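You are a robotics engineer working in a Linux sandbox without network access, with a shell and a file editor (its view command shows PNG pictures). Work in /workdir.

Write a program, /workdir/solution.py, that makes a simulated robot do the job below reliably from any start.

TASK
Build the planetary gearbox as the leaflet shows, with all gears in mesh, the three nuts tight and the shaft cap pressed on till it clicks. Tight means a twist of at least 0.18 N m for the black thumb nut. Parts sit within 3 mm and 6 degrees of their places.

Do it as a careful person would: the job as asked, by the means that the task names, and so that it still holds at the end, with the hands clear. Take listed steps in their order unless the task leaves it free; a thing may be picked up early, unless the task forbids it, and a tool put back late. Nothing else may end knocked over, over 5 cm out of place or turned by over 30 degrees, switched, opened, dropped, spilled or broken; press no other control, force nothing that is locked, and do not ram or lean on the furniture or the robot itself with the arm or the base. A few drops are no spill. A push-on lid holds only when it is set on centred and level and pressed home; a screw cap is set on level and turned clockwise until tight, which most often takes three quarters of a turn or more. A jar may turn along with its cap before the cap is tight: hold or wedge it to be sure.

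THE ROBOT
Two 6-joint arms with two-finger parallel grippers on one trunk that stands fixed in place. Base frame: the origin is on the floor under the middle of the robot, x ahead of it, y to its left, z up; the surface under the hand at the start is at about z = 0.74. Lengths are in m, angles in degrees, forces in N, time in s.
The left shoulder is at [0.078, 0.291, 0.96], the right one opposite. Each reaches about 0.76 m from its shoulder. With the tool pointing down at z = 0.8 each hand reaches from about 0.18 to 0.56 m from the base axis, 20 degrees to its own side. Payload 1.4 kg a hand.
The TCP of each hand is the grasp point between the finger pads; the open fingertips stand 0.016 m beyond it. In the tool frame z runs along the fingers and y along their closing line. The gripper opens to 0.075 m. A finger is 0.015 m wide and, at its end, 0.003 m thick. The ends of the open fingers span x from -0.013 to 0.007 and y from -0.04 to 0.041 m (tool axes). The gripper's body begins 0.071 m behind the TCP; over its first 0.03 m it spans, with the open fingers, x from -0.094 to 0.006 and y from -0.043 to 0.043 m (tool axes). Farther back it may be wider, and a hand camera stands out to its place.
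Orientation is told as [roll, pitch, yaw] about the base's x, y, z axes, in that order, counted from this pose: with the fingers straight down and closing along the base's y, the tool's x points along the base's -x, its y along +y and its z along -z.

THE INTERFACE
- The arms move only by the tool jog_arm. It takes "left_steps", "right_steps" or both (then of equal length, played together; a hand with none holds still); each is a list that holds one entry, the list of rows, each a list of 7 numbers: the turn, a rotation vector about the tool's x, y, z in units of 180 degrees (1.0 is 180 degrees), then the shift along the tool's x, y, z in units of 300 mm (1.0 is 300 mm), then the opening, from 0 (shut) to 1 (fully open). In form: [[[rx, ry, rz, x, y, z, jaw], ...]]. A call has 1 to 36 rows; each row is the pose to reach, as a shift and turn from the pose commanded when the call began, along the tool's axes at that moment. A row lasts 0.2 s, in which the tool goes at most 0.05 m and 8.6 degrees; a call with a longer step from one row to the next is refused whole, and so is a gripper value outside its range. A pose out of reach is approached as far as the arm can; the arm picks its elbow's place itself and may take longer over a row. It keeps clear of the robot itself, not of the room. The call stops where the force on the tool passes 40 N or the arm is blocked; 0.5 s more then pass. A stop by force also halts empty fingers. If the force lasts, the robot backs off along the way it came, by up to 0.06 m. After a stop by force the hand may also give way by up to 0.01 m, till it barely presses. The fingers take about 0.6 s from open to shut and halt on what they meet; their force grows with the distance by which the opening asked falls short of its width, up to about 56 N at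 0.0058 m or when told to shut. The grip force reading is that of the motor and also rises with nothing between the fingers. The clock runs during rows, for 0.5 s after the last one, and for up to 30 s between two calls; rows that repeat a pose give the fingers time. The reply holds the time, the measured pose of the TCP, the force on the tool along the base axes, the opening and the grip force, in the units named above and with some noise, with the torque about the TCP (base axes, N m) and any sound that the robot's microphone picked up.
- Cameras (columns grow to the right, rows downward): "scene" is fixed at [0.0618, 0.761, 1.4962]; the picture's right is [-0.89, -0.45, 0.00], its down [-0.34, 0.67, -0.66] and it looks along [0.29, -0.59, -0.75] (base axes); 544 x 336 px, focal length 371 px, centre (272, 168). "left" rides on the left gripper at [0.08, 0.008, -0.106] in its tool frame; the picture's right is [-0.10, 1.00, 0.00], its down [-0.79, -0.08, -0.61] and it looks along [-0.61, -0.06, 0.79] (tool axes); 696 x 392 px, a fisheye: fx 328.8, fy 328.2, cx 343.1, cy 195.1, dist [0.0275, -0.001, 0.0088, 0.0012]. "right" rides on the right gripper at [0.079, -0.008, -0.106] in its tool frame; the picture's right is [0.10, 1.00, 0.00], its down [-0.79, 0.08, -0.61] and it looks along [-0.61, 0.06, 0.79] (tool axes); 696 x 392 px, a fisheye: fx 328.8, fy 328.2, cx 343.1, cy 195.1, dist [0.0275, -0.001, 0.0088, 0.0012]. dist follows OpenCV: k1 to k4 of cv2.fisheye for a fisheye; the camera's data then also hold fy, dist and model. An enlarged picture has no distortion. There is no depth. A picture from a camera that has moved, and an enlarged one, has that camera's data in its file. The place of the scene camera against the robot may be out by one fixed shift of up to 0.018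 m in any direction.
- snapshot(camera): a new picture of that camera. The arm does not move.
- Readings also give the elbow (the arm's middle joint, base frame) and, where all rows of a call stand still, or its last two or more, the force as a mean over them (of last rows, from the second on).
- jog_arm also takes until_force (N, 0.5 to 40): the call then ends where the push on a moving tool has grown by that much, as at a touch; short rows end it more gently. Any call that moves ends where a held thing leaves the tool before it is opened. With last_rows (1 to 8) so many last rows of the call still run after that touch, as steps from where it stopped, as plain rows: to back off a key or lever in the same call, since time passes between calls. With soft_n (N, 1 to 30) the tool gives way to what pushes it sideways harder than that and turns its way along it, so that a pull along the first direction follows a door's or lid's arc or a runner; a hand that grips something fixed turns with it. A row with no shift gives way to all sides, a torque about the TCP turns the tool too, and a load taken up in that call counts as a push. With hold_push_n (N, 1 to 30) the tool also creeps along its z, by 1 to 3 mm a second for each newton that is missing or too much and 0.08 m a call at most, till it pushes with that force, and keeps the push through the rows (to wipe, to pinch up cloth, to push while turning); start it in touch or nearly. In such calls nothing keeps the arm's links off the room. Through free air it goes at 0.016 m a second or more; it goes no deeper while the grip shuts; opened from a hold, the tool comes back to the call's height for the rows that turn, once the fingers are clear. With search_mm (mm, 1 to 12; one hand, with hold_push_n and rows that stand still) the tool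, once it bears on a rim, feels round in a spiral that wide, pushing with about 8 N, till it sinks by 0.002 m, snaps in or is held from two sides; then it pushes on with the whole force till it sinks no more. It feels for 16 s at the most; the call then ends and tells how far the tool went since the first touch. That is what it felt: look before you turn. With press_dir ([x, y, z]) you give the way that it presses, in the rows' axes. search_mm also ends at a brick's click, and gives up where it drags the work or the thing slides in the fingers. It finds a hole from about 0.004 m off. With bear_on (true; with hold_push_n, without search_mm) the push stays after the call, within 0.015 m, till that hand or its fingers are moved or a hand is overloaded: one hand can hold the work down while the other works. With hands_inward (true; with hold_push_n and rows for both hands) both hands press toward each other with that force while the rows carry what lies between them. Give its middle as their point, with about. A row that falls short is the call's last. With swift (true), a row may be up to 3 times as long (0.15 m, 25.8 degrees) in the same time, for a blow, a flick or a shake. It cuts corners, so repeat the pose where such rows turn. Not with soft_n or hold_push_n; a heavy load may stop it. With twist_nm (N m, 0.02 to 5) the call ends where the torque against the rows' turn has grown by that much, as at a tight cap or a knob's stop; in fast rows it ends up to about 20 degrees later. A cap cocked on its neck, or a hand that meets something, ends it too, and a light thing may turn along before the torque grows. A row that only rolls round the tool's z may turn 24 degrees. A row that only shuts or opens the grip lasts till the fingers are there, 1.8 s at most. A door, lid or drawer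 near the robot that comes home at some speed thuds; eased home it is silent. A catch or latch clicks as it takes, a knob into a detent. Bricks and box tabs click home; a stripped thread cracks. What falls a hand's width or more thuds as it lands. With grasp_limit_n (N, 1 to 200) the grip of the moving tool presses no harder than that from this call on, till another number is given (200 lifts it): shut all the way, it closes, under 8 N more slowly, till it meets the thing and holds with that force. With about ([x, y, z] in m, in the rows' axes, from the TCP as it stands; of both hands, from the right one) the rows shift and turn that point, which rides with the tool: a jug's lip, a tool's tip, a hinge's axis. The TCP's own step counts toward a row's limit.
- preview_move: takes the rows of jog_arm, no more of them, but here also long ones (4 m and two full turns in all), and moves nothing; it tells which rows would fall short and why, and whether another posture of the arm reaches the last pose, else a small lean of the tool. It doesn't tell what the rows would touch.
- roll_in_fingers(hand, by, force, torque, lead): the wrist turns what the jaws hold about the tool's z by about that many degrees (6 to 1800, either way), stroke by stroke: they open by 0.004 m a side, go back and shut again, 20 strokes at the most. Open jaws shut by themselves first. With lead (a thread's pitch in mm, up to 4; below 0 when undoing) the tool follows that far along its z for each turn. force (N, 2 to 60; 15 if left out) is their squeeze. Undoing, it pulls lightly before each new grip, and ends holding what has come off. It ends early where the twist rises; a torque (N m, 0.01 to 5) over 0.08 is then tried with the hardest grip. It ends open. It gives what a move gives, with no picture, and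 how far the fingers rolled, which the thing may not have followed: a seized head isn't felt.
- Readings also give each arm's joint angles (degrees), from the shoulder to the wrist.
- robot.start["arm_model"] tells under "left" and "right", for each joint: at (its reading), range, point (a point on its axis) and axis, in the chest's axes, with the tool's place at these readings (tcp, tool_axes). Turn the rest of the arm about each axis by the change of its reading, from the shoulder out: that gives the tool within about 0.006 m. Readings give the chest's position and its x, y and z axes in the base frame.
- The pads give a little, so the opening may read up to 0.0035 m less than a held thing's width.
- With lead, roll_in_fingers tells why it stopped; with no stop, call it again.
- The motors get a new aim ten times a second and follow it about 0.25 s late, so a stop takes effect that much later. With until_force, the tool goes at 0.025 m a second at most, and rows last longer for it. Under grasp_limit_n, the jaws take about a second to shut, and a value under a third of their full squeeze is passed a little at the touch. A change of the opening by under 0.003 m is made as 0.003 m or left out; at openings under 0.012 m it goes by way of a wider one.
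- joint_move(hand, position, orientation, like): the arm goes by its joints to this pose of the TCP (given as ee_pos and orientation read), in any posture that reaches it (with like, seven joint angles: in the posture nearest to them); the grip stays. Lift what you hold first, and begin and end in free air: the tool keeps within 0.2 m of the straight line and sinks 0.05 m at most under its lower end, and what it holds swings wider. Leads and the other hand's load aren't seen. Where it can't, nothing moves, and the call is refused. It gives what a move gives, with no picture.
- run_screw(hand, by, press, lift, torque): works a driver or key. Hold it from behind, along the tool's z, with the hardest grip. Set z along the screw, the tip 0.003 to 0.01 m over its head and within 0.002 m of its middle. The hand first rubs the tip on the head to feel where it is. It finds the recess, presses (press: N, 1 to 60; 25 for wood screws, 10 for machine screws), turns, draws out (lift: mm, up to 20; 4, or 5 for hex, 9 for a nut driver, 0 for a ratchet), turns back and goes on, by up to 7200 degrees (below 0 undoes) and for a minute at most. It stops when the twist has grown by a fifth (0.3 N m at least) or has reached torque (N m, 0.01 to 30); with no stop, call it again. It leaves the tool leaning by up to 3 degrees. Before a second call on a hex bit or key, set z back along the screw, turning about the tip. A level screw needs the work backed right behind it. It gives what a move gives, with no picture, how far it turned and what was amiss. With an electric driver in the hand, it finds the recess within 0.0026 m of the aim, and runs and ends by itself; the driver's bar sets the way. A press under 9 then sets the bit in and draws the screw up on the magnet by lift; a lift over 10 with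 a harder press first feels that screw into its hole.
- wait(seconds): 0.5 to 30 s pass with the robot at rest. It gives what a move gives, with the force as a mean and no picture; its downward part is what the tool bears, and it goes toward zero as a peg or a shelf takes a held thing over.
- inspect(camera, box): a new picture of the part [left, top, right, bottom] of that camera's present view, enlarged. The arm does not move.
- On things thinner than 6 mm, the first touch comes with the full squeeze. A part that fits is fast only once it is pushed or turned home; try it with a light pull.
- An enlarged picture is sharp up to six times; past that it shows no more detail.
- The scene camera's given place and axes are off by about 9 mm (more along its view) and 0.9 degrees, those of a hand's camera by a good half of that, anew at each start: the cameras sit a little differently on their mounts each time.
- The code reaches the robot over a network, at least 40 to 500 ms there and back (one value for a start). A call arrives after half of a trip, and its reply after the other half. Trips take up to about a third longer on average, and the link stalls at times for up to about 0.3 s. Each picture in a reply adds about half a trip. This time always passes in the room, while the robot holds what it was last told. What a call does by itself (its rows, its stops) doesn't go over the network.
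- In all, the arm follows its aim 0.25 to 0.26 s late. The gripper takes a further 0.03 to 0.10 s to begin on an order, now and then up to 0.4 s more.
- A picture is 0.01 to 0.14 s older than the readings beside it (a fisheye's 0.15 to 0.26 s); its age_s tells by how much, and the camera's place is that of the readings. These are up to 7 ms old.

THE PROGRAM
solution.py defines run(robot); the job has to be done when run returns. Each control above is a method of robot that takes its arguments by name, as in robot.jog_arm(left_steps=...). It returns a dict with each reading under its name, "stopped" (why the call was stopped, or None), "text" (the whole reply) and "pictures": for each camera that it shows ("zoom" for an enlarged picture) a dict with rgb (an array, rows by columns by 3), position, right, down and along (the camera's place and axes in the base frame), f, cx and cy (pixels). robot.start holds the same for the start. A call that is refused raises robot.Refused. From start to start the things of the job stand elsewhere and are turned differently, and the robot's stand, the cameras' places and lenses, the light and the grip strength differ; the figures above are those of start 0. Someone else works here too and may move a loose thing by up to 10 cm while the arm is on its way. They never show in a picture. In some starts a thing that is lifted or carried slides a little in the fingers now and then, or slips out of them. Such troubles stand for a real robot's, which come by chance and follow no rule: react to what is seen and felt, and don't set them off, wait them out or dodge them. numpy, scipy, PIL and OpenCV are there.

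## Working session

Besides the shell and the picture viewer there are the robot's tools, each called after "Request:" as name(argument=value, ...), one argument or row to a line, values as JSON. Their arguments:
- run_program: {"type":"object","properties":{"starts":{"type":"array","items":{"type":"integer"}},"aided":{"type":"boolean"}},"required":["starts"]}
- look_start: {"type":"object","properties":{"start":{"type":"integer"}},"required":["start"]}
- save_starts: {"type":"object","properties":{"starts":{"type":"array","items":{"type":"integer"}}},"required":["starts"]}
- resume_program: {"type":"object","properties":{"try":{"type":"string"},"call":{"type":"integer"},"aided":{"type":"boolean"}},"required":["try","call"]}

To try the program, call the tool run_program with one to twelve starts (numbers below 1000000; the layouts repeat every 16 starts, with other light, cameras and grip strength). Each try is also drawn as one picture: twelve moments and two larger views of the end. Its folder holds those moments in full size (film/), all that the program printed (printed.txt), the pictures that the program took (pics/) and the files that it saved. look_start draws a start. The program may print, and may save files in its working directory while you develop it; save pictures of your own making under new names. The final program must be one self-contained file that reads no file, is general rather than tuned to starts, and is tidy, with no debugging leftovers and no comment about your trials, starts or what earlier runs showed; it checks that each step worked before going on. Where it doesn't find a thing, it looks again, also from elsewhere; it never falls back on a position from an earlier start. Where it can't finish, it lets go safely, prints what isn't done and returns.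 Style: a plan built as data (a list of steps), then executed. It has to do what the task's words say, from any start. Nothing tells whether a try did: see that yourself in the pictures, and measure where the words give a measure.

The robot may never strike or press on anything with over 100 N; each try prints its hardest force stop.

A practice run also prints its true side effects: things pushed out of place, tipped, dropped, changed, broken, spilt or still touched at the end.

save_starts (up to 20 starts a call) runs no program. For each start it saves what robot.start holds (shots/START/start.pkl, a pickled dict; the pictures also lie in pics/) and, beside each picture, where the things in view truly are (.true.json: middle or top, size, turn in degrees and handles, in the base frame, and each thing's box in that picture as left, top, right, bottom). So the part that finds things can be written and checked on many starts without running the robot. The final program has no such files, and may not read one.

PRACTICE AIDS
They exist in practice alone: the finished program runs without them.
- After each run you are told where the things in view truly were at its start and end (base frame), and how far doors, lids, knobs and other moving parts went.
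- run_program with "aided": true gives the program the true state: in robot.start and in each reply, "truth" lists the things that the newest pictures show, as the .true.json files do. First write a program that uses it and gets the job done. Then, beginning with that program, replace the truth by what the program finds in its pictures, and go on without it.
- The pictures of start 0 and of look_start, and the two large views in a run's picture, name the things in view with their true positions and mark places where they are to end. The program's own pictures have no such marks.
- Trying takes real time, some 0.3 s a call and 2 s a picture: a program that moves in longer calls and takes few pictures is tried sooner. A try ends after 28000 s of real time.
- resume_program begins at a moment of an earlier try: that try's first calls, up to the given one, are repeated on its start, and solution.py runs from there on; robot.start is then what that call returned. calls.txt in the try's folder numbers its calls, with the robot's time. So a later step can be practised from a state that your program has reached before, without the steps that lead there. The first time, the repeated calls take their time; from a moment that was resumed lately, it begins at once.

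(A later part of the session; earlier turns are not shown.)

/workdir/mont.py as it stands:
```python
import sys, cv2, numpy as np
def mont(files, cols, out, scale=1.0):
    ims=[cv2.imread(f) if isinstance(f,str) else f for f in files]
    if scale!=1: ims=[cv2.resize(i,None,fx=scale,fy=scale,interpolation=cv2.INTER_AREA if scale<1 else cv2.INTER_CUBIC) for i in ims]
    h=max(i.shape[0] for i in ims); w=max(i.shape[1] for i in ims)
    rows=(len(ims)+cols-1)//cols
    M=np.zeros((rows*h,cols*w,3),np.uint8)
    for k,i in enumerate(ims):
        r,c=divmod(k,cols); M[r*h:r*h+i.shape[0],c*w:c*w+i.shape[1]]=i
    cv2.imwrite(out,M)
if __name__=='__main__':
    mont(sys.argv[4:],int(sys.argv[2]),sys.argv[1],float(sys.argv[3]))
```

Request:
run_program(
  starts=[123,134,135,136,137,138,139,140,141,142,143,144],
)

```text
start 123: the program ran to its end; ended at 1690 s after 787 calls; force stops 0; side effects: none; picture: runs/047_start123/film.png
truly, at the start (base frame, m): gearbox base middle [0.416, 0.053, 0.795], turned -95.0 degrees; red planet carrier middle [0.304, 0.283, 0.758], turned -80.0 degrees; yellow planet carrier middle [0.474, 0.291, 0.767], turned -105.0 degrees; ring gear middle [0.322, 0.443, 0.758], turned -118.0 degrees; planet gear middle [0.287, -0.11, 0.753], turned -90.0 degrees; planet gear middle [0.287, -0.178, 0.753], turned -73.0 degrees; planet gear middle [0.287, -0.246, 0.753], turned -56.0 degrees; ring gear middle [0.471, 0.456, 0.758], turned -90.0 degrees; planet gear middle [0.355, -0.114, 0.753], turned -81.0 degrees; planet gear middle [0.355, -0.182, 0.753], turned -64.0 degrees; planet gear middle [0.355, -0.25, 0.753], turned -47.0 degrees; sun gear middle [0.29, -0.32, 0.767], turned -90.0 degrees; gearbox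 bridge middle [0.462, -0.285, 0.748], turned -82.0 degrees; crank handle middle [0.495, -0.127, 0.76], turned 161.0 degrees; white spacer middle [0.366, 0.352, 0.749], turned -90.0 degrees; white spacer middle [0.388, 0.304, 0.749], turned -90.0 degrees
truly, at the end (base frame, m): gearbox base middle [0.332, 0.045, 0.795], turned -109.0 degrees; red planet carrier middle [0.333, 0.037, 0.768], turned 13.0 degrees; yellow planet carrier middle [0.326, 0.05, 0.787], turned -134.0 degrees; ring gear middle [0.33, 0.053, 0.806], turned 12.0 degrees; planet gear middle [0.338, 0.015, 0.773], turned -80.0 degrees; planet gear middle [0.31, 0.065, 0.801], turned -57.0 degrees; planet gear middle [0.324, 0.015, 0.801], turned -88.0 degrees; ring gear middle [0.326, 0.04, 0.778], turned 132.0 degrees; planet gear middle [0.353, 0.065, 0.773], turned -141.0 degrees; planet gear middle [0.36, 0.053, 0.801], turned -148.0 degrees; planet gear middle [0.303, 0.054, 0.773], turned 8.0 degrees; sun gear middle [0.332, 0.045, 0.815], turned 61.0 degrees; gearbox bridge middle [0.328, 0.06, 0.824], turned 12.0 degrees; crank handle middle [0.316, 0.045, 0.844], turned -179.0 degrees; white spacer middle [0.39, 0.025, 0.759], turned 135.0 degrees; white spacer middle [0.285, 0.004, 0.759], turned -90.0 degrees
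the gearbox is built

start 134: the program ran to its end; ended at 2178 s after 781 calls; force stops 0; side effects: none; picture: runs/047_start134/film.png
truly, at the start (base frame, m): gearbox base middle [0.482, 0.09, 0.795], turned 8.0 degrees; red planet carrier middle [0.405, 0.331, 0.758], turned -88.0 degrees; yellow planet carrier middle [0.574, 0.316, 0.767], turned -113.0 degrees; ring gear middle [0.444, 0.487, 0.758], turned -126.0 degrees; planet gear middle [0.387, -0.06, 0.753], turned -90.0 degrees; planet gear middle [0.387, -0.128, 0.753], turned -73.0 degrees; planet gear middle [0.387, -0.196, 0.753], turned -56.0 degrees; ring gear middle [0.594, 0.48, 0.758], turned -98.0 degrees; planet gear middle [0.455, -0.064, 0.753], turned -81.0 degrees; planet gear middle [0.455, -0.132, 0.753], turned -64.0 degrees; planet gear middle [0.455, -0.2, 0.753], turned -47.0 degrees; sun gear middle [0.39, -0.27, 0.767], turned -90.0 degrees; gearbox bridge middle [0.562, -0.235, 0.748], turned -82.0 degrees; crank handle middle [0.605, -0.093, 0.76], turned 51.0 degrees; white spacer middle [0.476, 0.391, 0.749], turned -98.0 degrees; white spacer middle [0.491, 0.341, 0.749], turned -98.0 degrees
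truly, at the end (base frame, m): gearbox base middle [0.434, 0.108, 0.795], turned 3.0 degrees; red planet carrier middle [0.428, 0.111, 0.768], turned -115.0 degrees; yellow planet carrier middle [0.433, 0.115, 0.787], turned -168.0 degrees; ring gear middle [0.427, 0.104, 0.778], turned 123.0 degrees; planet gear middle [0.437, 0.078, 0.773], turned -123.0 degrees; planet gear middle [0.459, 0.125, 0.773], turned 59.0 degrees; planet gear middle [0.412, 0.088, 0.801], turned -105.0 degrees; ring gear middle [0.428, 0.104, 0.806], turned 123.0 degrees; planet gear middle [0.463, 0.098, 0.801], turned -74.0 degrees; planet gear middle [0.429, 0.137, 0.801], turned -45.0 degrees; planet gear middle [0.407, 0.12, 0.773], turned -151.0 degrees; sun gear middle [0.434, 0.108, 0.815], turned -23.0 degrees; gearbox bridge middle [0.434, 0.123, 0.824], turned 3.0 degrees; crank handle middle [0.448, 0.118, 0.844], turned 37.0 degrees; white spacer middle [0.489, 0.08, 0.759], turned -40.0 degrees; white spacer middle [0.432, 0.17, 0.759], turned -101.0 degrees
a spacer on a post: the spacer isn't seen where it was
the gearbox is built

start 135: the program ran to its end; ended at 1661 s after 719 calls; force stops 0; side effects: none; picture: runs/047_start135/film.png
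truly, at the start (base frame, m): gearbox base middle [0.487, 0.207, 0.795], turned -95.0 degrees; red planet carrier middle [0.33, 0.434, 0.758], turned -90.0 degrees; yellow planet carrier middle [0.499, 0.414, 0.767], turned -115.0 degrees; ring gear middle [0.374, 0.589, 0.758], turned -128.0 degrees; planet gear middle [0.33, 0.037, 0.753], turned -90.0 degrees; planet gear middle [0.33, -0.031, 0.753], turned -73.0 degrees; planet gear middle [0.329, -0.099, 0.753], turned -56.0 degrees; ring gear middle [0.523, 0.577, 0.758], turned -100.0 degrees; planet gear middle [0.398, 0.033, 0.753], turned -81.0 degrees; planet gear middle [0.398, -0.035, 0.753], turned -64.0 degrees; planet gear middle [0.397, -0.103, 0.753], turned -47.0 degrees; sun gear middle [0.332, -0.173, 0.767], turned -90.0 degrees; gearbox bridge middle [0.504, -0.139, 0.748], turned -82.0 degrees; crank handle middle [0.558, -0.01, 0.76], turned 49.0 degrees; white spacer middle [0.403, 0.492, 0.749], turned -100.0 degrees; white spacer middle [0.417, 0.441, 0.749], turned -100.0 degrees
truly, at the end (base frame, m): gearbox base middle [0.36, 0.21, 0.795], turned -83.0 degrees; red planet carrier middle [0.365, 0.204, 0.768], turned 44.0 degrees; yellow planet carrier middle [0.356, 0.216, 0.787], turned -144.0 degrees; ring gear middle [0.357, 0.203, 0.778], turned 157.0 degrees; planet gear middle [0.381, 0.188, 0.773], turned -68.0 degrees; planet gear middle [0.368, 0.239, 0.773], turned 82.0 degrees; planet gear middle [0.342, 0.234, 0.801], turned -52.0 degrees; ring gear middle [0.357, 0.203, 0.806], turned 157.0 degrees; planet gear middle [0.331, 0.202, 0.773], turned -128.0 degrees; planet gear middle [0.348, 0.182, 0.801], turned -82.0 degrees; planet gear middle [0.39, 0.213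, 0.801], turned 11.0 degrees; sun gear middle [0.36, 0.209, 0.815], turned -89.0 degrees; gearbox bridge middle [0.375, 0.212, 0.824], turned -83.0 degrees; crank handle middle [0.375, 0.217, 0.844], turned 28.0 degrees; white spacer middle [0.336, 0.153, 0.759], turned 113.0 degrees; white spacer middle [0.324, 0.259, 0.759], turned -89.0 degrees
the gearbox is built

start 136: the program ran to its end; ended at 1681 s after 772 calls; force stops 0; side effects: none; picture: runs/047_start136/film.png
truly, at the start (base frame, m): gearbox base middle [0.365, 0.061, 0.795], turned 93.0 degrees; red planet carrier middle [0.307, 0.234, 0.758], turned -79.0 degrees; yellow planet carrier middle [0.477, 0.246, 0.767], turned -104.0 degrees; ring gear middle [0.321, 0.393, 0.758], turned -117.0 degrees; planet gear middle [0.304, -0.107, 0.753], turned -100.0 degrees; planet gear middle [0.292, -0.174, 0.753], turned -83.0 degrees; planet gear middle [0.28, -0.241, 0.753], turned -66.0 degrees; ring gear middle [0.47, 0.411, 0.758], turned -89.0 degrees; planet gear middle [0.37, -0.123, 0.753], turned -91.0 degrees; planet gear middle [0.358, -0.19, 0.753], turned -74.0 degrees; planet gear middle [0.346, -0.257, 0.753], turned -57.0 degrees; sun gear middle [0.27, -0.315, 0.767], turned -100.0 degrees; gearbox bridge middle [0.445, -0.311, 0.748], turned -92.0 degrees; crank handle middle [0.517, -0.207, 0.76], turned 122.0 degrees; white spacer middle [0.368, 0.304, 0.749], turned -89.0 degrees; white spacer middle [0.391, 0.257, 0.749], turned -89.0 degrees
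truly, at the end (base frame, m): gearbox base middle [0.337, 0.069, 0.795], turned 70.0 degrees; red planet carrier middle [0.335, 0.076, 0.768], turned -169.0 degrees; yellow planet carrier middle [0.338, 0.076, 0.787], turned 163.0 degrees; ring gear middle [0.329, 0.072, 0.806], turned 70.0 degrees; planet gear middle [0.331, 0.098, 0.773], turned -112.0 degrees; planet gear middle [0.307, 0.062, 0.801], turned -177.0 degrees; planet gear middle [0.356, 0.047, 0.801], turned 154.0 degrees; ring gear middle [0.338, 0.061, 0.778], turned -170.0 degrees; planet gear middle [0.364, 0.059, 0.773], turned 159.0 degrees; planet gear middle [0.314, 0.049, 0.773], turned -142.0 degrees; planet gear middle [0.345, 0.097, 0.801], turned 95.0 degrees; sun gear middle [0.336, 0.069, 0.815], turned 22.0 degrees; gearbox bridge middle [0.322, 0.075, 0.824], turned 70.0 degrees; crank handle middle [0.321, 0.063, 0.844], turned -159.0 degrees; white spacer middle [0.347, 0.007, 0.759], turned -61.0 degrees; white spacer middle [0.384, 0.108, 0.759], turned -27.0 degrees
a lower planet: the planet can't be brought to its seat as it is held
the bridge: the bridge has tipped in the fingers
the gearbox is built

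start 137: the program ran to its end; ended at 1808 s after 726 calls; force stops 0; side effects: none; picture: runs/047_start137/film.png
truly, at the start (base frame, m): gearbox base middle [0.469, 0.001, 0.795], turned -103.0 degrees; red planet carrier middle [0.294, 0.225, 0.758], turned -87.0 degrees; yellow planet carrier middle [0.464, 0.214, 0.767], turned -112.0 degrees; ring gear middle [0.33, 0.381, 0.758], turned -125.0 degrees; planet gear middle [0.287, -0.16, 0.753], turned -90.0 degrees; planet gear middle [0.287, -0.228, 0.753], turned -73.0 degrees; planet gear middle [0.287, -0.296, 0.753], turned -56.0 degrees; ring gear middle [0.48, 0.378, 0.758], turned -97.0 degrees; planet gear middle [0.355, -0.164, 0.753], turned -81.0 degrees; planet gear middle [0.355, -0.232, 0.753], turned -64.0 degrees; planet gear middle [0.355, -0.3, 0.753], turned -47.0 degrees; sun gear middle [0.29, -0.37, 0.767], turned -90.0 degrees; gearbox bridge middle [0.462, -0.335, 0.748], turned -82.0 degrees; crank handle middle [0.502, -0.179, 0.76], turned -94.0 degrees; white spacer middle [0.364, 0.287, 0.749], turned -97.0 degrees; white spacer middle [0.381, 0.236, 0.749], turned -97.0 degrees
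truly, at the end (base frame, m): gearbox base middle [0.329, 0.005, 0.795], turned -111.0 degrees; red planet carrier middle [0.331, -0.002, 0.768], turned 22.0 degrees; yellow planet carrier middle [0.328, 0.013, 0.787], turned -177.0 degrees; ring gear middle [0.327, 0.013, 0.806], turned 8.0 degrees; planet gear middle [0.347, 0.029, 0.773], turned -138.0 degrees; planet gear middle [0.327, 0.035, 0.801], turned -8.0 degrees; planet gear middle [0.303, -0.011, 0.801], turned 80.0 degrees; ring gear middle [0.322, 0.0, 0.778], turned 128.0 degrees; planet gear middle [0.355, -0.009, 0.801], turned -69.0 degrees; planet gear middle [0.298, 0.009, 0.773], turned 160.0 degrees; planet gear middle [0.34, -0.023, 0.773], turned -48.0 degrees; sun gear middle [0.328, 0.005, 0.815], turned 14.0 degrees; gearbox bridge middle [0.343, 0.0, 0.824], turned -112.0 degrees; crank handle middle [0.324, -0.01, 0.844], turned -106.0 degrees; white spacer middle [0.319, 0.066, 0.759], turned -94.0 degrees; white spacer middle [0.387, -0.017, 0.759], turned -71.0 degrees
the gearbox is built

start 138: the program ran to its end; ended at 1933 s after 752 calls; force stops 0; side effects: none; picture: runs/047_start138/film.png
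truly, at the start (base frame, m): gearbox base middle [0.529, 0.043, 0.795], turned -97.0 degrees; red planet carrier middle [0.406, 0.23, 0.758], turned -78.0 degrees; yellow planet carrier middle [0.576, 0.244, 0.767], turned -103.0 degrees; ring gear middle [0.419, 0.39, 0.758], turned -116.0 degrees; planet gear middle [0.387, -0.11, 0.753], turned -90.0 degrees; planet gear middle [0.387, -0.178, 0.753], turned -73.0 degrees; planet gear middle [0.387, -0.246, 0.753], turned -56.0 degrees; ring gear middle [0.567, 0.409, 0.758], turned -88.0 degrees; planet gear middle [0.455, -0.114, 0.753], turned -81.0 degrees; planet gear middle [0.455, -0.182, 0.753], turned -64.0 degrees; planet gear middle [0.455, -0.25, 0.753], turned -47.0 degrees; sun gear middle [0.39, -0.32, 0.767], turned -90.0 degrees; gearbox bridge middle [0.562, -0.285, 0.748], turned -82.0 degrees; crank handle middle [0.602, -0.129, 0.76], turned -94.0 degrees; white spacer middle [0.466, 0.302, 0.749], turned -88.0 degrees; white spacer middle [0.49, 0.254, 0.749], turned -88.0 degrees
truly, at the end (base frame, m): gearbox base middle [0.42, 0.055, 0.795], turned -104.0 degrees; red planet carrier middle [0.412, 0.057, 0.768], turned -104.0 degrees; yellow planet carrier middle [0.417, 0.063, 0.787], turned -164.0 degrees; ring gear middle [0.427, 0.054, 0.778], turned -104.0 degrees; planet gear middle [0.44, 0.078, 0.773], turned -163.0 degrees; planet gear middle [0.448, 0.048, 0.801], turned 168.0 degrees; planet gear middle [0.398, 0.034, 0.801], turned -104.0 degrees; ring gear middle [0.414, 0.05, 0.806], turned 136.0 degrees; planet gear middle [0.411, 0.084, 0.801], turned 48.0 degrees; planet gear middle [0.391, 0.063, 0.773], turned -164.0 degrees; sun gear middle [0.42, 0.055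, 0.815], turned 14.0 degrees; gearbox bridge middle [0.415, 0.071, 0.824], turned 16.0 degrees; crank handle middle [0.415, 0.039, 0.844], turned -106.0 degrees; white spacer middle [0.377, 0.01, 0.759], turned -88.0 degrees; white spacer middle [0.402, 0.114, 0.759], turned -87.0 degrees; white spacer middle [0.48, 0.041, 0.759], turned -30.0 degrees
the gearbox is built

start 139: the program ran to its end; ended at 1695 s after 756 calls; force stops 0; side effects: none; picture: runs/047_start139/film.png
truly, at the start (base frame, m): gearbox base middle [0.416, 0.053, 0.795], turned -95.0 degrees; red planet carrier middle [0.304, 0.283, 0.758], turned -80.0 degrees; yellow planet carrier middle [0.474, 0.291, 0.767], turned -105.0 degrees; ring gear middle [0.322, 0.443, 0.758], turned -118.0 degrees; planet gear middle [0.287, -0.11, 0.753], turned -90.0 degrees; planet gear middle [0.287, -0.178, 0.753], turned -73.0 degrees; planet gear middle [0.287, -0.246, 0.753], turned -56.0 degrees; ring gear middle [0.471, 0.456, 0.758], turned -90.0 degrees; planet gear middle [0.355, -0.114, 0.753], turned -81.0 degrees; planet gear middle [0.355, -0.182, 0.753], turned -64.0 degrees; planet gear middle [0.355, -0.25, 0.753], turned -47.0 degrees; sun gear middle [0.29, -0.32, 0.767], turned -90.0 degrees; gearbox bridge middle [0.462, -0.285, 0.748], turned -82.0 degrees; crank handle middle [0.495, -0.127, 0.76], turned 161.0 degrees; white spacer middle [0.366, 0.352, 0.749], turned -90.0 degrees; white spacer middle [0.388, 0.304, 0.749], turned -90.0 degrees
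truly, at the end (base frame, m): gearbox base middle [0.336, 0.044, 0.795], turned -108.0 degrees; red planet carrier middle [0.336, 0.036, 0.768], turned 0.0 degrees; yellow planet carrier middle [0.33, 0.047, 0.787], turned -124.0 degrees; ring gear middle [0.334, 0.051, 0.806], turned 12.0 degrees; planet gear middle [0.336, 0.013, 0.773], turned -85.0 degrees; planet gear middle [0.311, 0.06, 0.801], turned 163.0 degrees; planet gear middle [0.334, 0.013, 0.801], turned -77.0 degrees; ring gear middle [0.343, 0.041, 0.778], turned -108.0 degrees; planet gear middle [0.309, 0.058, 0.773], turned -55.0 degrees; planet gear middle [0.362, 0.057, 0.801], turned -136.0 degrees; sun gear middle [0.336, 0.043, 0.815], turned 70.0 degrees; gearbox bridge middle [0.332, 0.058, 0.824], turned 12.0 degrees; crank handle middle [0.32, 0.041, 0.844], turned -170.0 degrees; white spacer middle [0.289, 0.002, 0.759], turned 102.0 degrees; white spacer middle [0.395, 0.025, 0.759], turned -28.0 degrees; white spacer middle [0.322, 0.104, 0.759], turned -86.0 degrees
the gearbox is built

start 140: the program ran to its end; ended at 1635 s after 730 calls; force stops 0; side effects: none; picture: runs/047_start140/film.png
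truly, at the start (base frame, m): gearbox base middle [0.388, 0.109, 0.795], turned -87.0 degrees; red planet carrier middle [0.309, 0.269, 0.758], turned -78.0 degrees; yellow planet carrier middle [0.479, 0.285, 0.767], turned -103.0 degrees; ring gear middle [0.32, 0.43, 0.758], turned -116.0 degrees; planet gear middle [0.278, -0.065, 0.753], turned -92.0 degrees; planet gear middle [0.275, -0.132, 0.753], turned -75.0 degrees; planet gear middle [0.272, -0.2, 0.753], turned -58.0 degrees; ring gear middle [0.468, 0.45, 0.758], turned -88.0 degrees; planet gear middle [0.346, -0.071, 0.753], turned -83.0 degrees; planet gear middle [0.343, -0.139, 0.753], turned -66.0 degrees; planet gear middle [0.34, -0.207, 0.753], turned -49.0 degrees; sun gear middle [0.272, -0.274, 0.767], turned -92.0 degrees; gearbox bridge middle [0.446, -0.247, 0.748], turned -84.0 degrees; crank handle middle [0.703, -0.173, 0.756], turned -118.0 degrees; white spacer middle [0.369, 0.341, 0.749], turned -88.0 degrees; white spacer middle [0.393, 0.294, 0.749], turned -88.0 degrees
truly, at the end (base frame, m): gearbox base middle [0.319, 0.119, 0.795], turned -98.0 degrees; red planet carrier middle [0.313, 0.122, 0.768], turned -111.0 degrees; yellow planet carrier middle [0.316, 0.126, 0.787], turned -152.0 degrees; ring gear middle [0.317, 0.126, 0.806], turned 22.0 degrees; planet gear middle [0.292, 0.13, 0.773], turned 109.0 degrees; planet gear middle [0.324, 0.09, 0.773], turned -100.0 degrees; planet gear middle [0.304, 0.094, 0.801], turned -50.0 degrees; ring gear middle [0.328, 0.118, 0.778], turned -98.0 degrees; planet gear middle [0.343, 0.138, 0.773], turned -12.0 degrees; planet gear middle [0.306, 0.145, 0.801], turned -51.0 degrees; planet gear middle [0.349, 0.118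, 0.801], turned -141.0 degrees; sun gear middle [0.319, 0.119, 0.815], turned 17.0 degrees; gearbox bridge middle [0.314, 0.133, 0.824], turned 22.0 degrees; crank handle middle [0.316, 0.103, 0.844], turned -102.0 degrees; white spacer middle [0.281, 0.07, 0.759], turned -75.0 degrees; white spacer middle [0.381, 0.111, 0.759], turned -18.0 degrees
the gearbox is built

start 141: the program ran to its end; ended at 1738 s after 784 calls; force stops 0; side effects: none; picture: runs/047_start141/film.png
truly, at the start (base frame, m): gearbox base middle [0.441, 0.083, 0.795], turned 0.0 degrees; red planet carrier middle [0.338, 0.303, 0.758], turned -81.0 degrees; yellow planet carrier middle [0.508, 0.307, 0.767], turned -106.0 degrees; ring gear middle [0.36, 0.462, 0.758], turned -119.0 degrees; planet gear middle [0.337, -0.06, 0.753], turned -90.0 degrees; planet gear middle [0.337, -0.128, 0.753], turned -73.0 degrees; planet gear middle [0.337, -0.196, 0.753], turned -56.0 degrees; ring gear middle [0.509, 0.472, 0.758], turned -91.0 degrees; planet gear middle [0.405, -0.064, 0.753], turned -81.0 degrees; planet gear middle [0.405, -0.132, 0.753], turned -64.0 degrees; planet gear middle [0.405, -0.2, 0.753], turned -47.0 degrees; sun gear middle [0.34, -0.27, 0.767], turned -90.0 degrees; gearbox bridge middle [0.512, -0.235, 0.748], turned -82.0 degrees; crank handle middle [0.547, -0.098, 0.76], turned -35.0 degrees; white spacer middle [0.402, 0.371, 0.749], turned -91.0 degrees; white spacer middle [0.423, 0.322, 0.749], turned -91.0 degrees
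truly, at the end (base frame, m): gearbox base middle [0.377, 0.094, 0.795], turned 11.0 degrees; red planet carrier middle [0.377, 0.087, 0.768], turned -3.0 degrees; yellow planet carrier middle [0.375, 0.101, 0.787], turned -166.0 degrees; ring gear middle [0.376, 0.101, 0.806], turned 11.0 degrees; planet gear middle [0.356, 0.073, 0.801], turned 153.0 degrees; planet gear middle [0.405, 0.107, 0.773], turned 39.0 degrees; planet gear middle [0.37, 0.123, 0.801], turned -57.0 degrees; ring gear middle [0.385, 0.091, 0.778], turned -109.0 degrees; planet gear middle [0.352, 0.11, 0.773], turned -111.0 degrees; planet gear middle [0.406, 0.086, 0.801], turned 3.0 degrees; sun gear middle [0.377, 0.094, 0.815], turned -123.0 degrees; gearbox bridge middle [0.375, 0.109, 0.824], turned 11.0 degrees; crank handle middle [0.394, 0.092, 0.844], turned -3.0 degrees; white spacer middle [0.436, 0.074, 0.759], turned -28.0 degrees; white spacer middle [0.331, 0.053, 0.759], turned -89.0 degrees; white spacer middle [0.366, 0.154, 0.759], turned -89.0 degrees
a lower planet: the planet isn't seen where it was
the gearbox is built

start 142: the program ran to its end; ended at 1739 s after 706 calls; force stops 0; side effects: none; picture: runs/047_start142/film.png
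truly, at the start (base frame, m): gearbox base middle [0.396, 0.097, 0.795], turned -85.0 degrees; red planet carrier middle [0.281, 0.307, 0.758], turned -89.0 degrees; yellow planet carrier middle [0.451, 0.289, 0.767], turned -114.0 degrees; ring gear middle [0.323, 0.462, 0.758], turned -127.0 degrees; planet gear middle [0.279, -0.063, 0.753], turned -89.0 degrees; planet gear middle [0.28, -0.131, 0.753], turned -72.0 degrees; planet gear middle [0.282, -0.199, 0.753], turned -55.0 degrees; ring gear middle [0.472, 0.453, 0.758], turned -99.0 degrees; planet gear middle [0.347, -0.066, 0.753], turned -80.0 degrees; planet gear middle [0.348, -0.134, 0.753], turned -63.0 degrees; planet gear middle [0.35, -0.202, 0.753], turned -46.0 degrees; sun gear middle [0.286, -0.273, 0.767], turned -89.0 degrees; gearbox bridge middle [0.458, -0.234, 0.748], turned -81.0 degrees; crank handle middle [0.494, -0.078, 0.76], turned -93.0 degrees; white spacer middle [0.353, 0.366, 0.749], turned -99.0 degrees; white spacer middle [0.368, 0.315, 0.749], turned -99.0 degrees
truly, at the end (base frame, m): gearbox base middle [0.338, 0.095, 0.795], turned -103.0 degrees; red planet carrier middle [0.341, 0.089, 0.768], turned 27.0 degrees; yellow planet carrier middle [0.331, 0.1, 0.787], turned -124.0 degrees; ring gear middle [0.335, 0.103, 0.806], turned 17.0 degrees; planet gear middle [0.308, 0.097, 0.773], turned -32.0 degrees; planet gear middle [0.354, 0.121, 0.773], turned -122.0 degrees; planet gear middle [0.364, 0.109, 0.801], turned 29.0 degrees; ring gear middle [0.345, 0.094, 0.778], turned -103.0 degrees; planet gear middle [0.351, 0.069, 0.773], turned -92.0 degrees; planet gear middle [0.313, 0.112, 0.801], turned -60.0 degrees; planet gear middle [0.336, 0.066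, 0.801], turned -61.0 degrees; sun gear middle [0.338, 0.096, 0.815], turned 53.0 degrees; gearbox bridge middle [0.333, 0.11, 0.824], turned 17.0 degrees; crank handle middle [0.328, 0.082, 0.844], turned -127.0 degrees; white spacer middle [0.296, 0.05, 0.759], turned 117.0 degrees; white spacer middle [0.398, 0.082, 0.759], turned -31.0 degrees
the gearbox is built

start 143: the program ran to its end; ended at 1688 s after 676 calls; force stops 0; side effects: none; picture: runs/047_start143/film.png
truly, at the start (base frame, m): gearbox base middle [0.419, 0.213, 0.795], turned 82.0 degrees; red planet carrier middle [0.354, 0.373, 0.758], turned -80.0 degrees; yellow planet carrier middle [0.524, 0.382, 0.767], turned -105.0 degrees; ring gear middle [0.371, 0.533, 0.758], turned -118.0 degrees; planet gear middle [0.337, 0.04, 0.753], turned -90.0 degrees; planet gear middle [0.337, -0.028, 0.753], turned -73.0 degrees; planet gear middle [0.337, -0.096, 0.753], turned -56.0 degrees; ring gear middle [0.52, 0.547, 0.758], turned -90.0 degrees; planet gear middle [0.405, 0.036, 0.753], turned -81.0 degrees; planet gear middle [0.405, -0.032, 0.753], turned -64.0 degrees; planet gear middle [0.405, -0.1, 0.753], turned -47.0 degrees; sun gear middle [0.34, -0.17, 0.767], turned -90.0 degrees; gearbox bridge middle [0.512, -0.135, 0.748], turned -82.0 degrees; crank handle middle [0.547, 0.013, 0.76], turned -4.0 degrees; white spacer middle [0.416, 0.443, 0.749], turned -90.0 degrees; white spacer middle [0.439, 0.395, 0.749], turned -90.0 degrees
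truly, at the end (base frame, m): gearbox base middle [0.368, 0.208, 0.795], turned 96.0 degrees; red planet carrier middle [0.363, 0.214, 0.768], turned -144.0 degrees; yellow planet carrier middle [0.36, 0.207, 0.787], turned -84.0 degrees; ring gear middle [0.36, 0.208, 0.778], turned 96.0 degrees; planet gear middle [0.355, 0.181, 0.773], turned 66.0 degrees; planet gear middle [0.397, 0.211, 0.773], turned 5.0 degrees; planet gear middle [0.338, 0.205, 0.801], turned 34.0 degrees; ring gear middle [0.372, 0.202, 0.806], turned -144.0 degrees; planet gear middle [0.35, 0.233, 0.773], turned -85.0 degrees; planet gear middle [0.385, 0.184, 0.801], turned -26.0 degrees; planet gear middle [0.38, 0.236, 0.801], turned 63.0 degrees; sun gear middle [0.368, 0.208, 0.815], turned -20.0 degrees; gearbox bridge middle [0.374, 0.223, 0.824], turned -24.0 degrees; crank handle middle [0.371, 0.192, 0.844], turned -80.0 degrees; white spacer middle [0.307, 0.203, 0.759], turned -34.0 degrees; white spacer middle [0.404, 0.158, 0.759], turned -71.0 degrees
the gearbox is built

start 144: the program ran to its end; ended at 1735 s after 712 calls; force stops 0; side effects: none; picture: runs/047_start144/film.png
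truly, at the start (base frame, m): gearbox base middle [0.459, 0.153, 0.795], turned -80.0 degrees; red planet carrier middle [0.34, 0.321, 0.758], turned -81.0 degrees; yellow planet carrier middle [0.511, 0.327, 0.767], turned -106.0 degrees; ring gear middle [0.36, 0.48, 0.758], turned -119.0 degrees; planet gear middle [0.337, -0.01, 0.753], turned -90.0 degrees; planet gear middle [0.337, -0.078, 0.753], turned -73.0 degrees; planet gear middle [0.337, -0.146, 0.753], turned -56.0 degrees; ring gear middle [0.509, 0.492, 0.758], turned -91.0 degrees; planet gear middle [0.405, -0.014, 0.753], turned -81.0 degrees; planet gear middle [0.405, -0.082, 0.753], turned -64.0 degrees; planet gear middle [0.405, -0.15, 0.753], turned -47.0 degrees; sun gear middle [0.34, -0.22, 0.767], turned -90.0 degrees; gearbox bridge middle [0.512, -0.185, 0.748], turned -82.0 degrees; crank handle middle [0.551, -0.073, 0.76], turned -148.0 degrees; white spacer middle [0.404, 0.389, 0.749], turned -91.0 degrees; white spacer middle [0.425, 0.341, 0.749], turned -91.0 degrees
truly, at the end (base frame, m): gearbox base middle [0.368, 0.158, 0.795], turned -86.0 degrees; red planet carrier middle [0.373, 0.153, 0.768], turned 49.0 degrees; yellow planet carrier middle [0.361, 0.161, 0.787], turned -118.0 degrees; ring gear middle [0.363, 0.165, 0.806], turned 34.0 degrees; planet gear middle [0.39, 0.138, 0.773], turned -54.0 degrees; planet gear middle [0.373, 0.188, 0.773], turned -115.0 degrees; planet gear middle [0.341, 0.172, 0.801], turned 8.0 degrees; ring gear middle [0.376, 0.159, 0.778], turned -86.0 degrees; planet gear middle [0.339, 0.149, 0.773], turned -25.0 degrees; planet gear middle [0.393, 0.174, 0.801], turned 39.0 degrees; planet gear middle [0.369, 0.128, 0.801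], turned 68.0 degrees; sun gear middle [0.367, 0.158, 0.815], turned -124.0 degrees; gearbox bridge middle [0.383, 0.159, 0.824], turned -86.0 degrees; crank handle middle [0.358, 0.144, 0.844], turned -124.0 degrees; white spacer middle [0.341, 0.102, 0.759], turned -79.0 degrees; white spacer middle [0.43, 0.162, 0.759], turned -12.0 degrees
the gearbox is built
```

```bash
cd /workdir; cmp solution.py solution_final_v12.py && echo same; python - <<'E'
import glob,cv2,os,numpy as np
from mont import mont
ims=[];ends=[]
for r in sorted(glob.glob('runs/047_start*')):
    z=sorted(glob.glob(r+'/pics/*zoom.png'),key=lambda p:int(os.path.basename(p).split('_')[0]))
    im=cv2.resize(cv2.imread(z[-2]),(348,348),interpolation=cv2.INTER_AREA); cv2.putText(im,r[-3:],(5,24),0,0.8,(255,255,255),2); ims.append(im)
    e=cv2.imread(sorted(glob.glob(r+'/film/*'))[-1]); e=cv2.resize(e,(464,int(464*e.shape[0]/e.shape[1])),interpolation=cv2.INTER_AREA); cv2.putText(e,r[-3:],(5,44),0,0.7,(255,255,255),2); ends.append(e)
mont(ims,4,'/tmp/z47.png'); mont(ends,3,'/tmp/e47.png')
E
```

```text
same
```

View /tmp/z47.png

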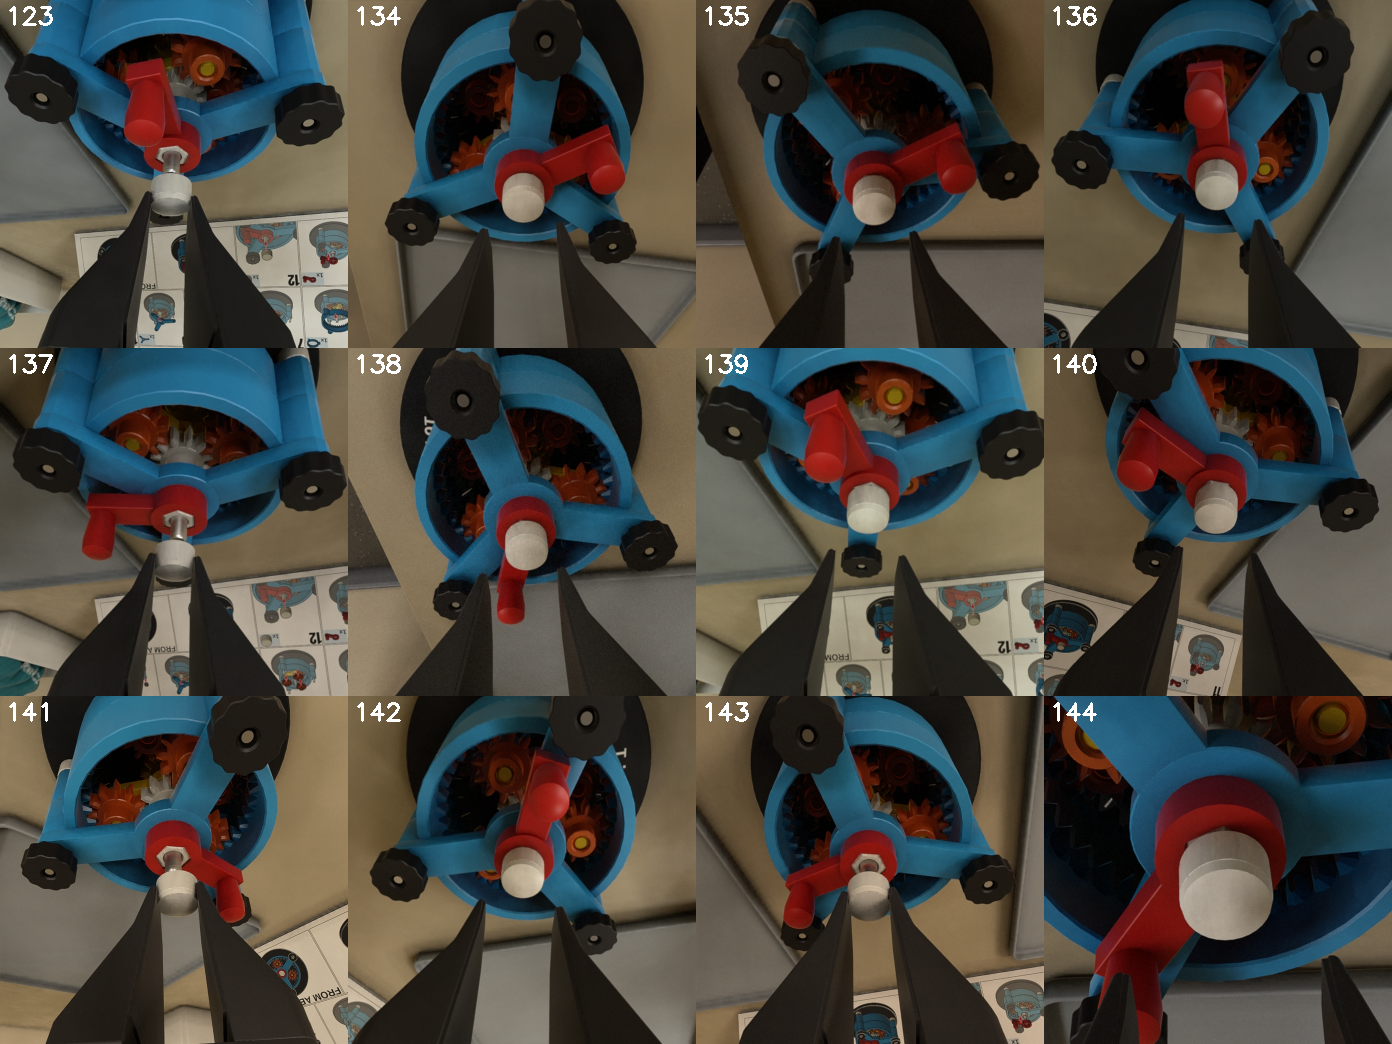

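View /tmp/e47.png

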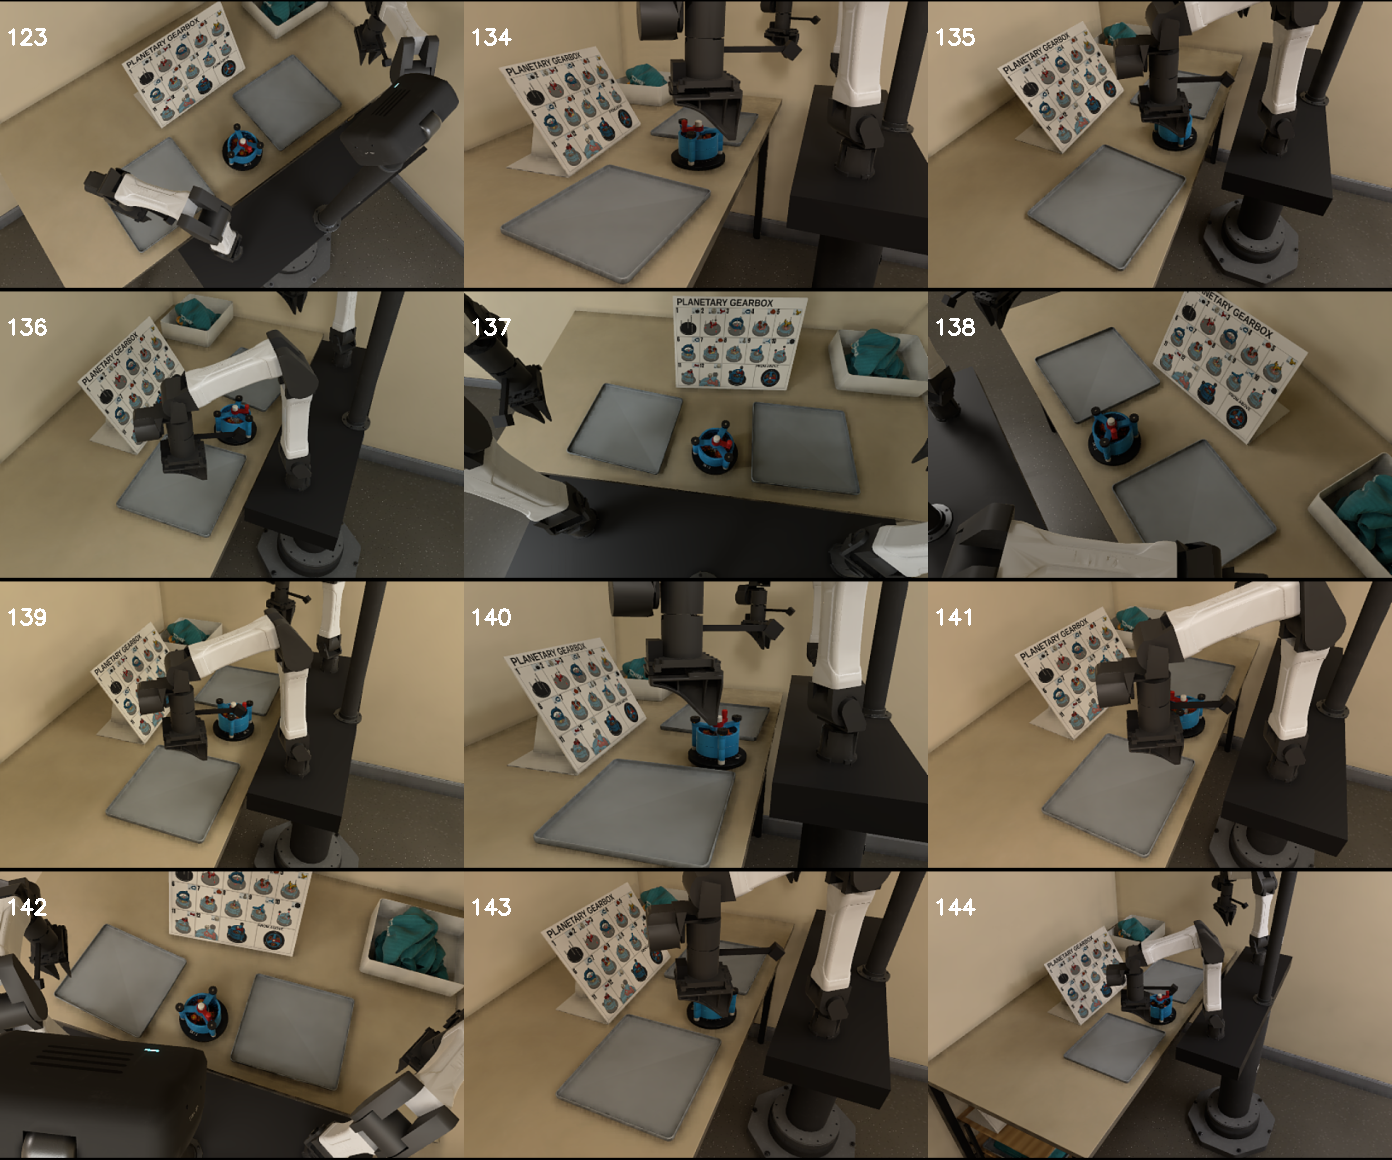

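```bash
cd /workdir; python - <<'E'
import glob,cv2,os
from mont import mont
ims=[]
for s in (123,137,141,143):
    z=sorted(glob.glob(f'runs/047_start{s}/pics/*zoom.png'),key=lambda p:int(os.path.basename(p).split('_')[0]))
    im=cv2.resize(cv2.imread(z[-1]),(348,348),interpolation=cv2.INTER_AREA); cv2.putText(im,str(s),(5,24),0,0.8,(255,255,255),2); ims.append(im)
mont(ims,4,'/tmp/l47.png')
E
cmp solution.py runs/047_start144/solution.py && echo "solution.py is the tested file"; grep -n -i "dlog\|open(\|pickle\|truth\|debug\|trial run\|start [0-9]\|TODO" solution.py; head -22 solution.py
```

```text
solution.py is the tested file
"""Builds the planetary gearbox in the leaflet's order.

The hands' cameras find each part by fitting the edges of its shape, and the same fits teach the arms' errors.
PLAN, at the end of the file, lists the steps. Each step checks its result and raises Trouble if that isn't right;
things are then set right and the step is tried again.
"""
import itertools
import time
from collections import namedtuple

import cv2
import numpy as np
from scipy.linalg import block_diag
from scipy.spatial import ConvexHull
from scipy.spatial.transform import Rotation

# ------------------------------------------------------------------ poses (4 x 4, mm, degrees)

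UP = np.array([0.0, 0.0, 1.0])


def pose(xyz=(0, 0, 0), turn=None):
```

View /tmp/l47.png

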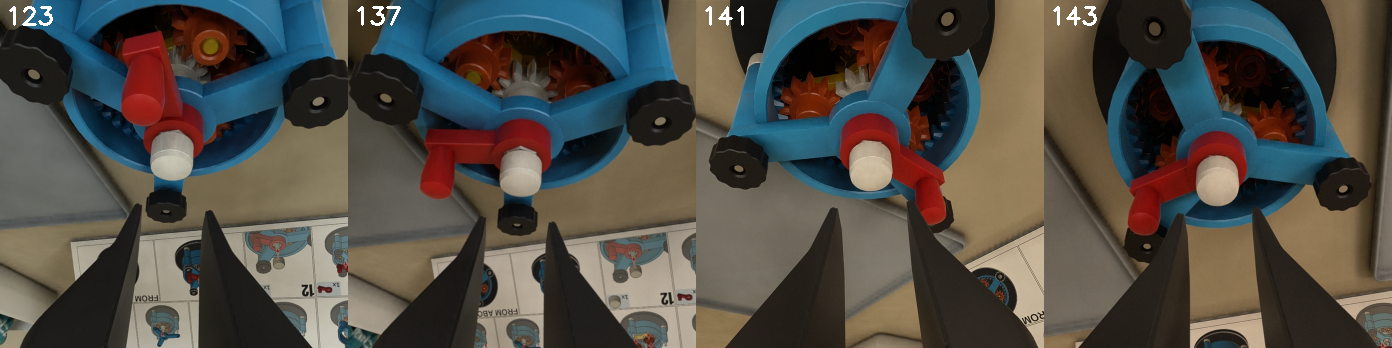

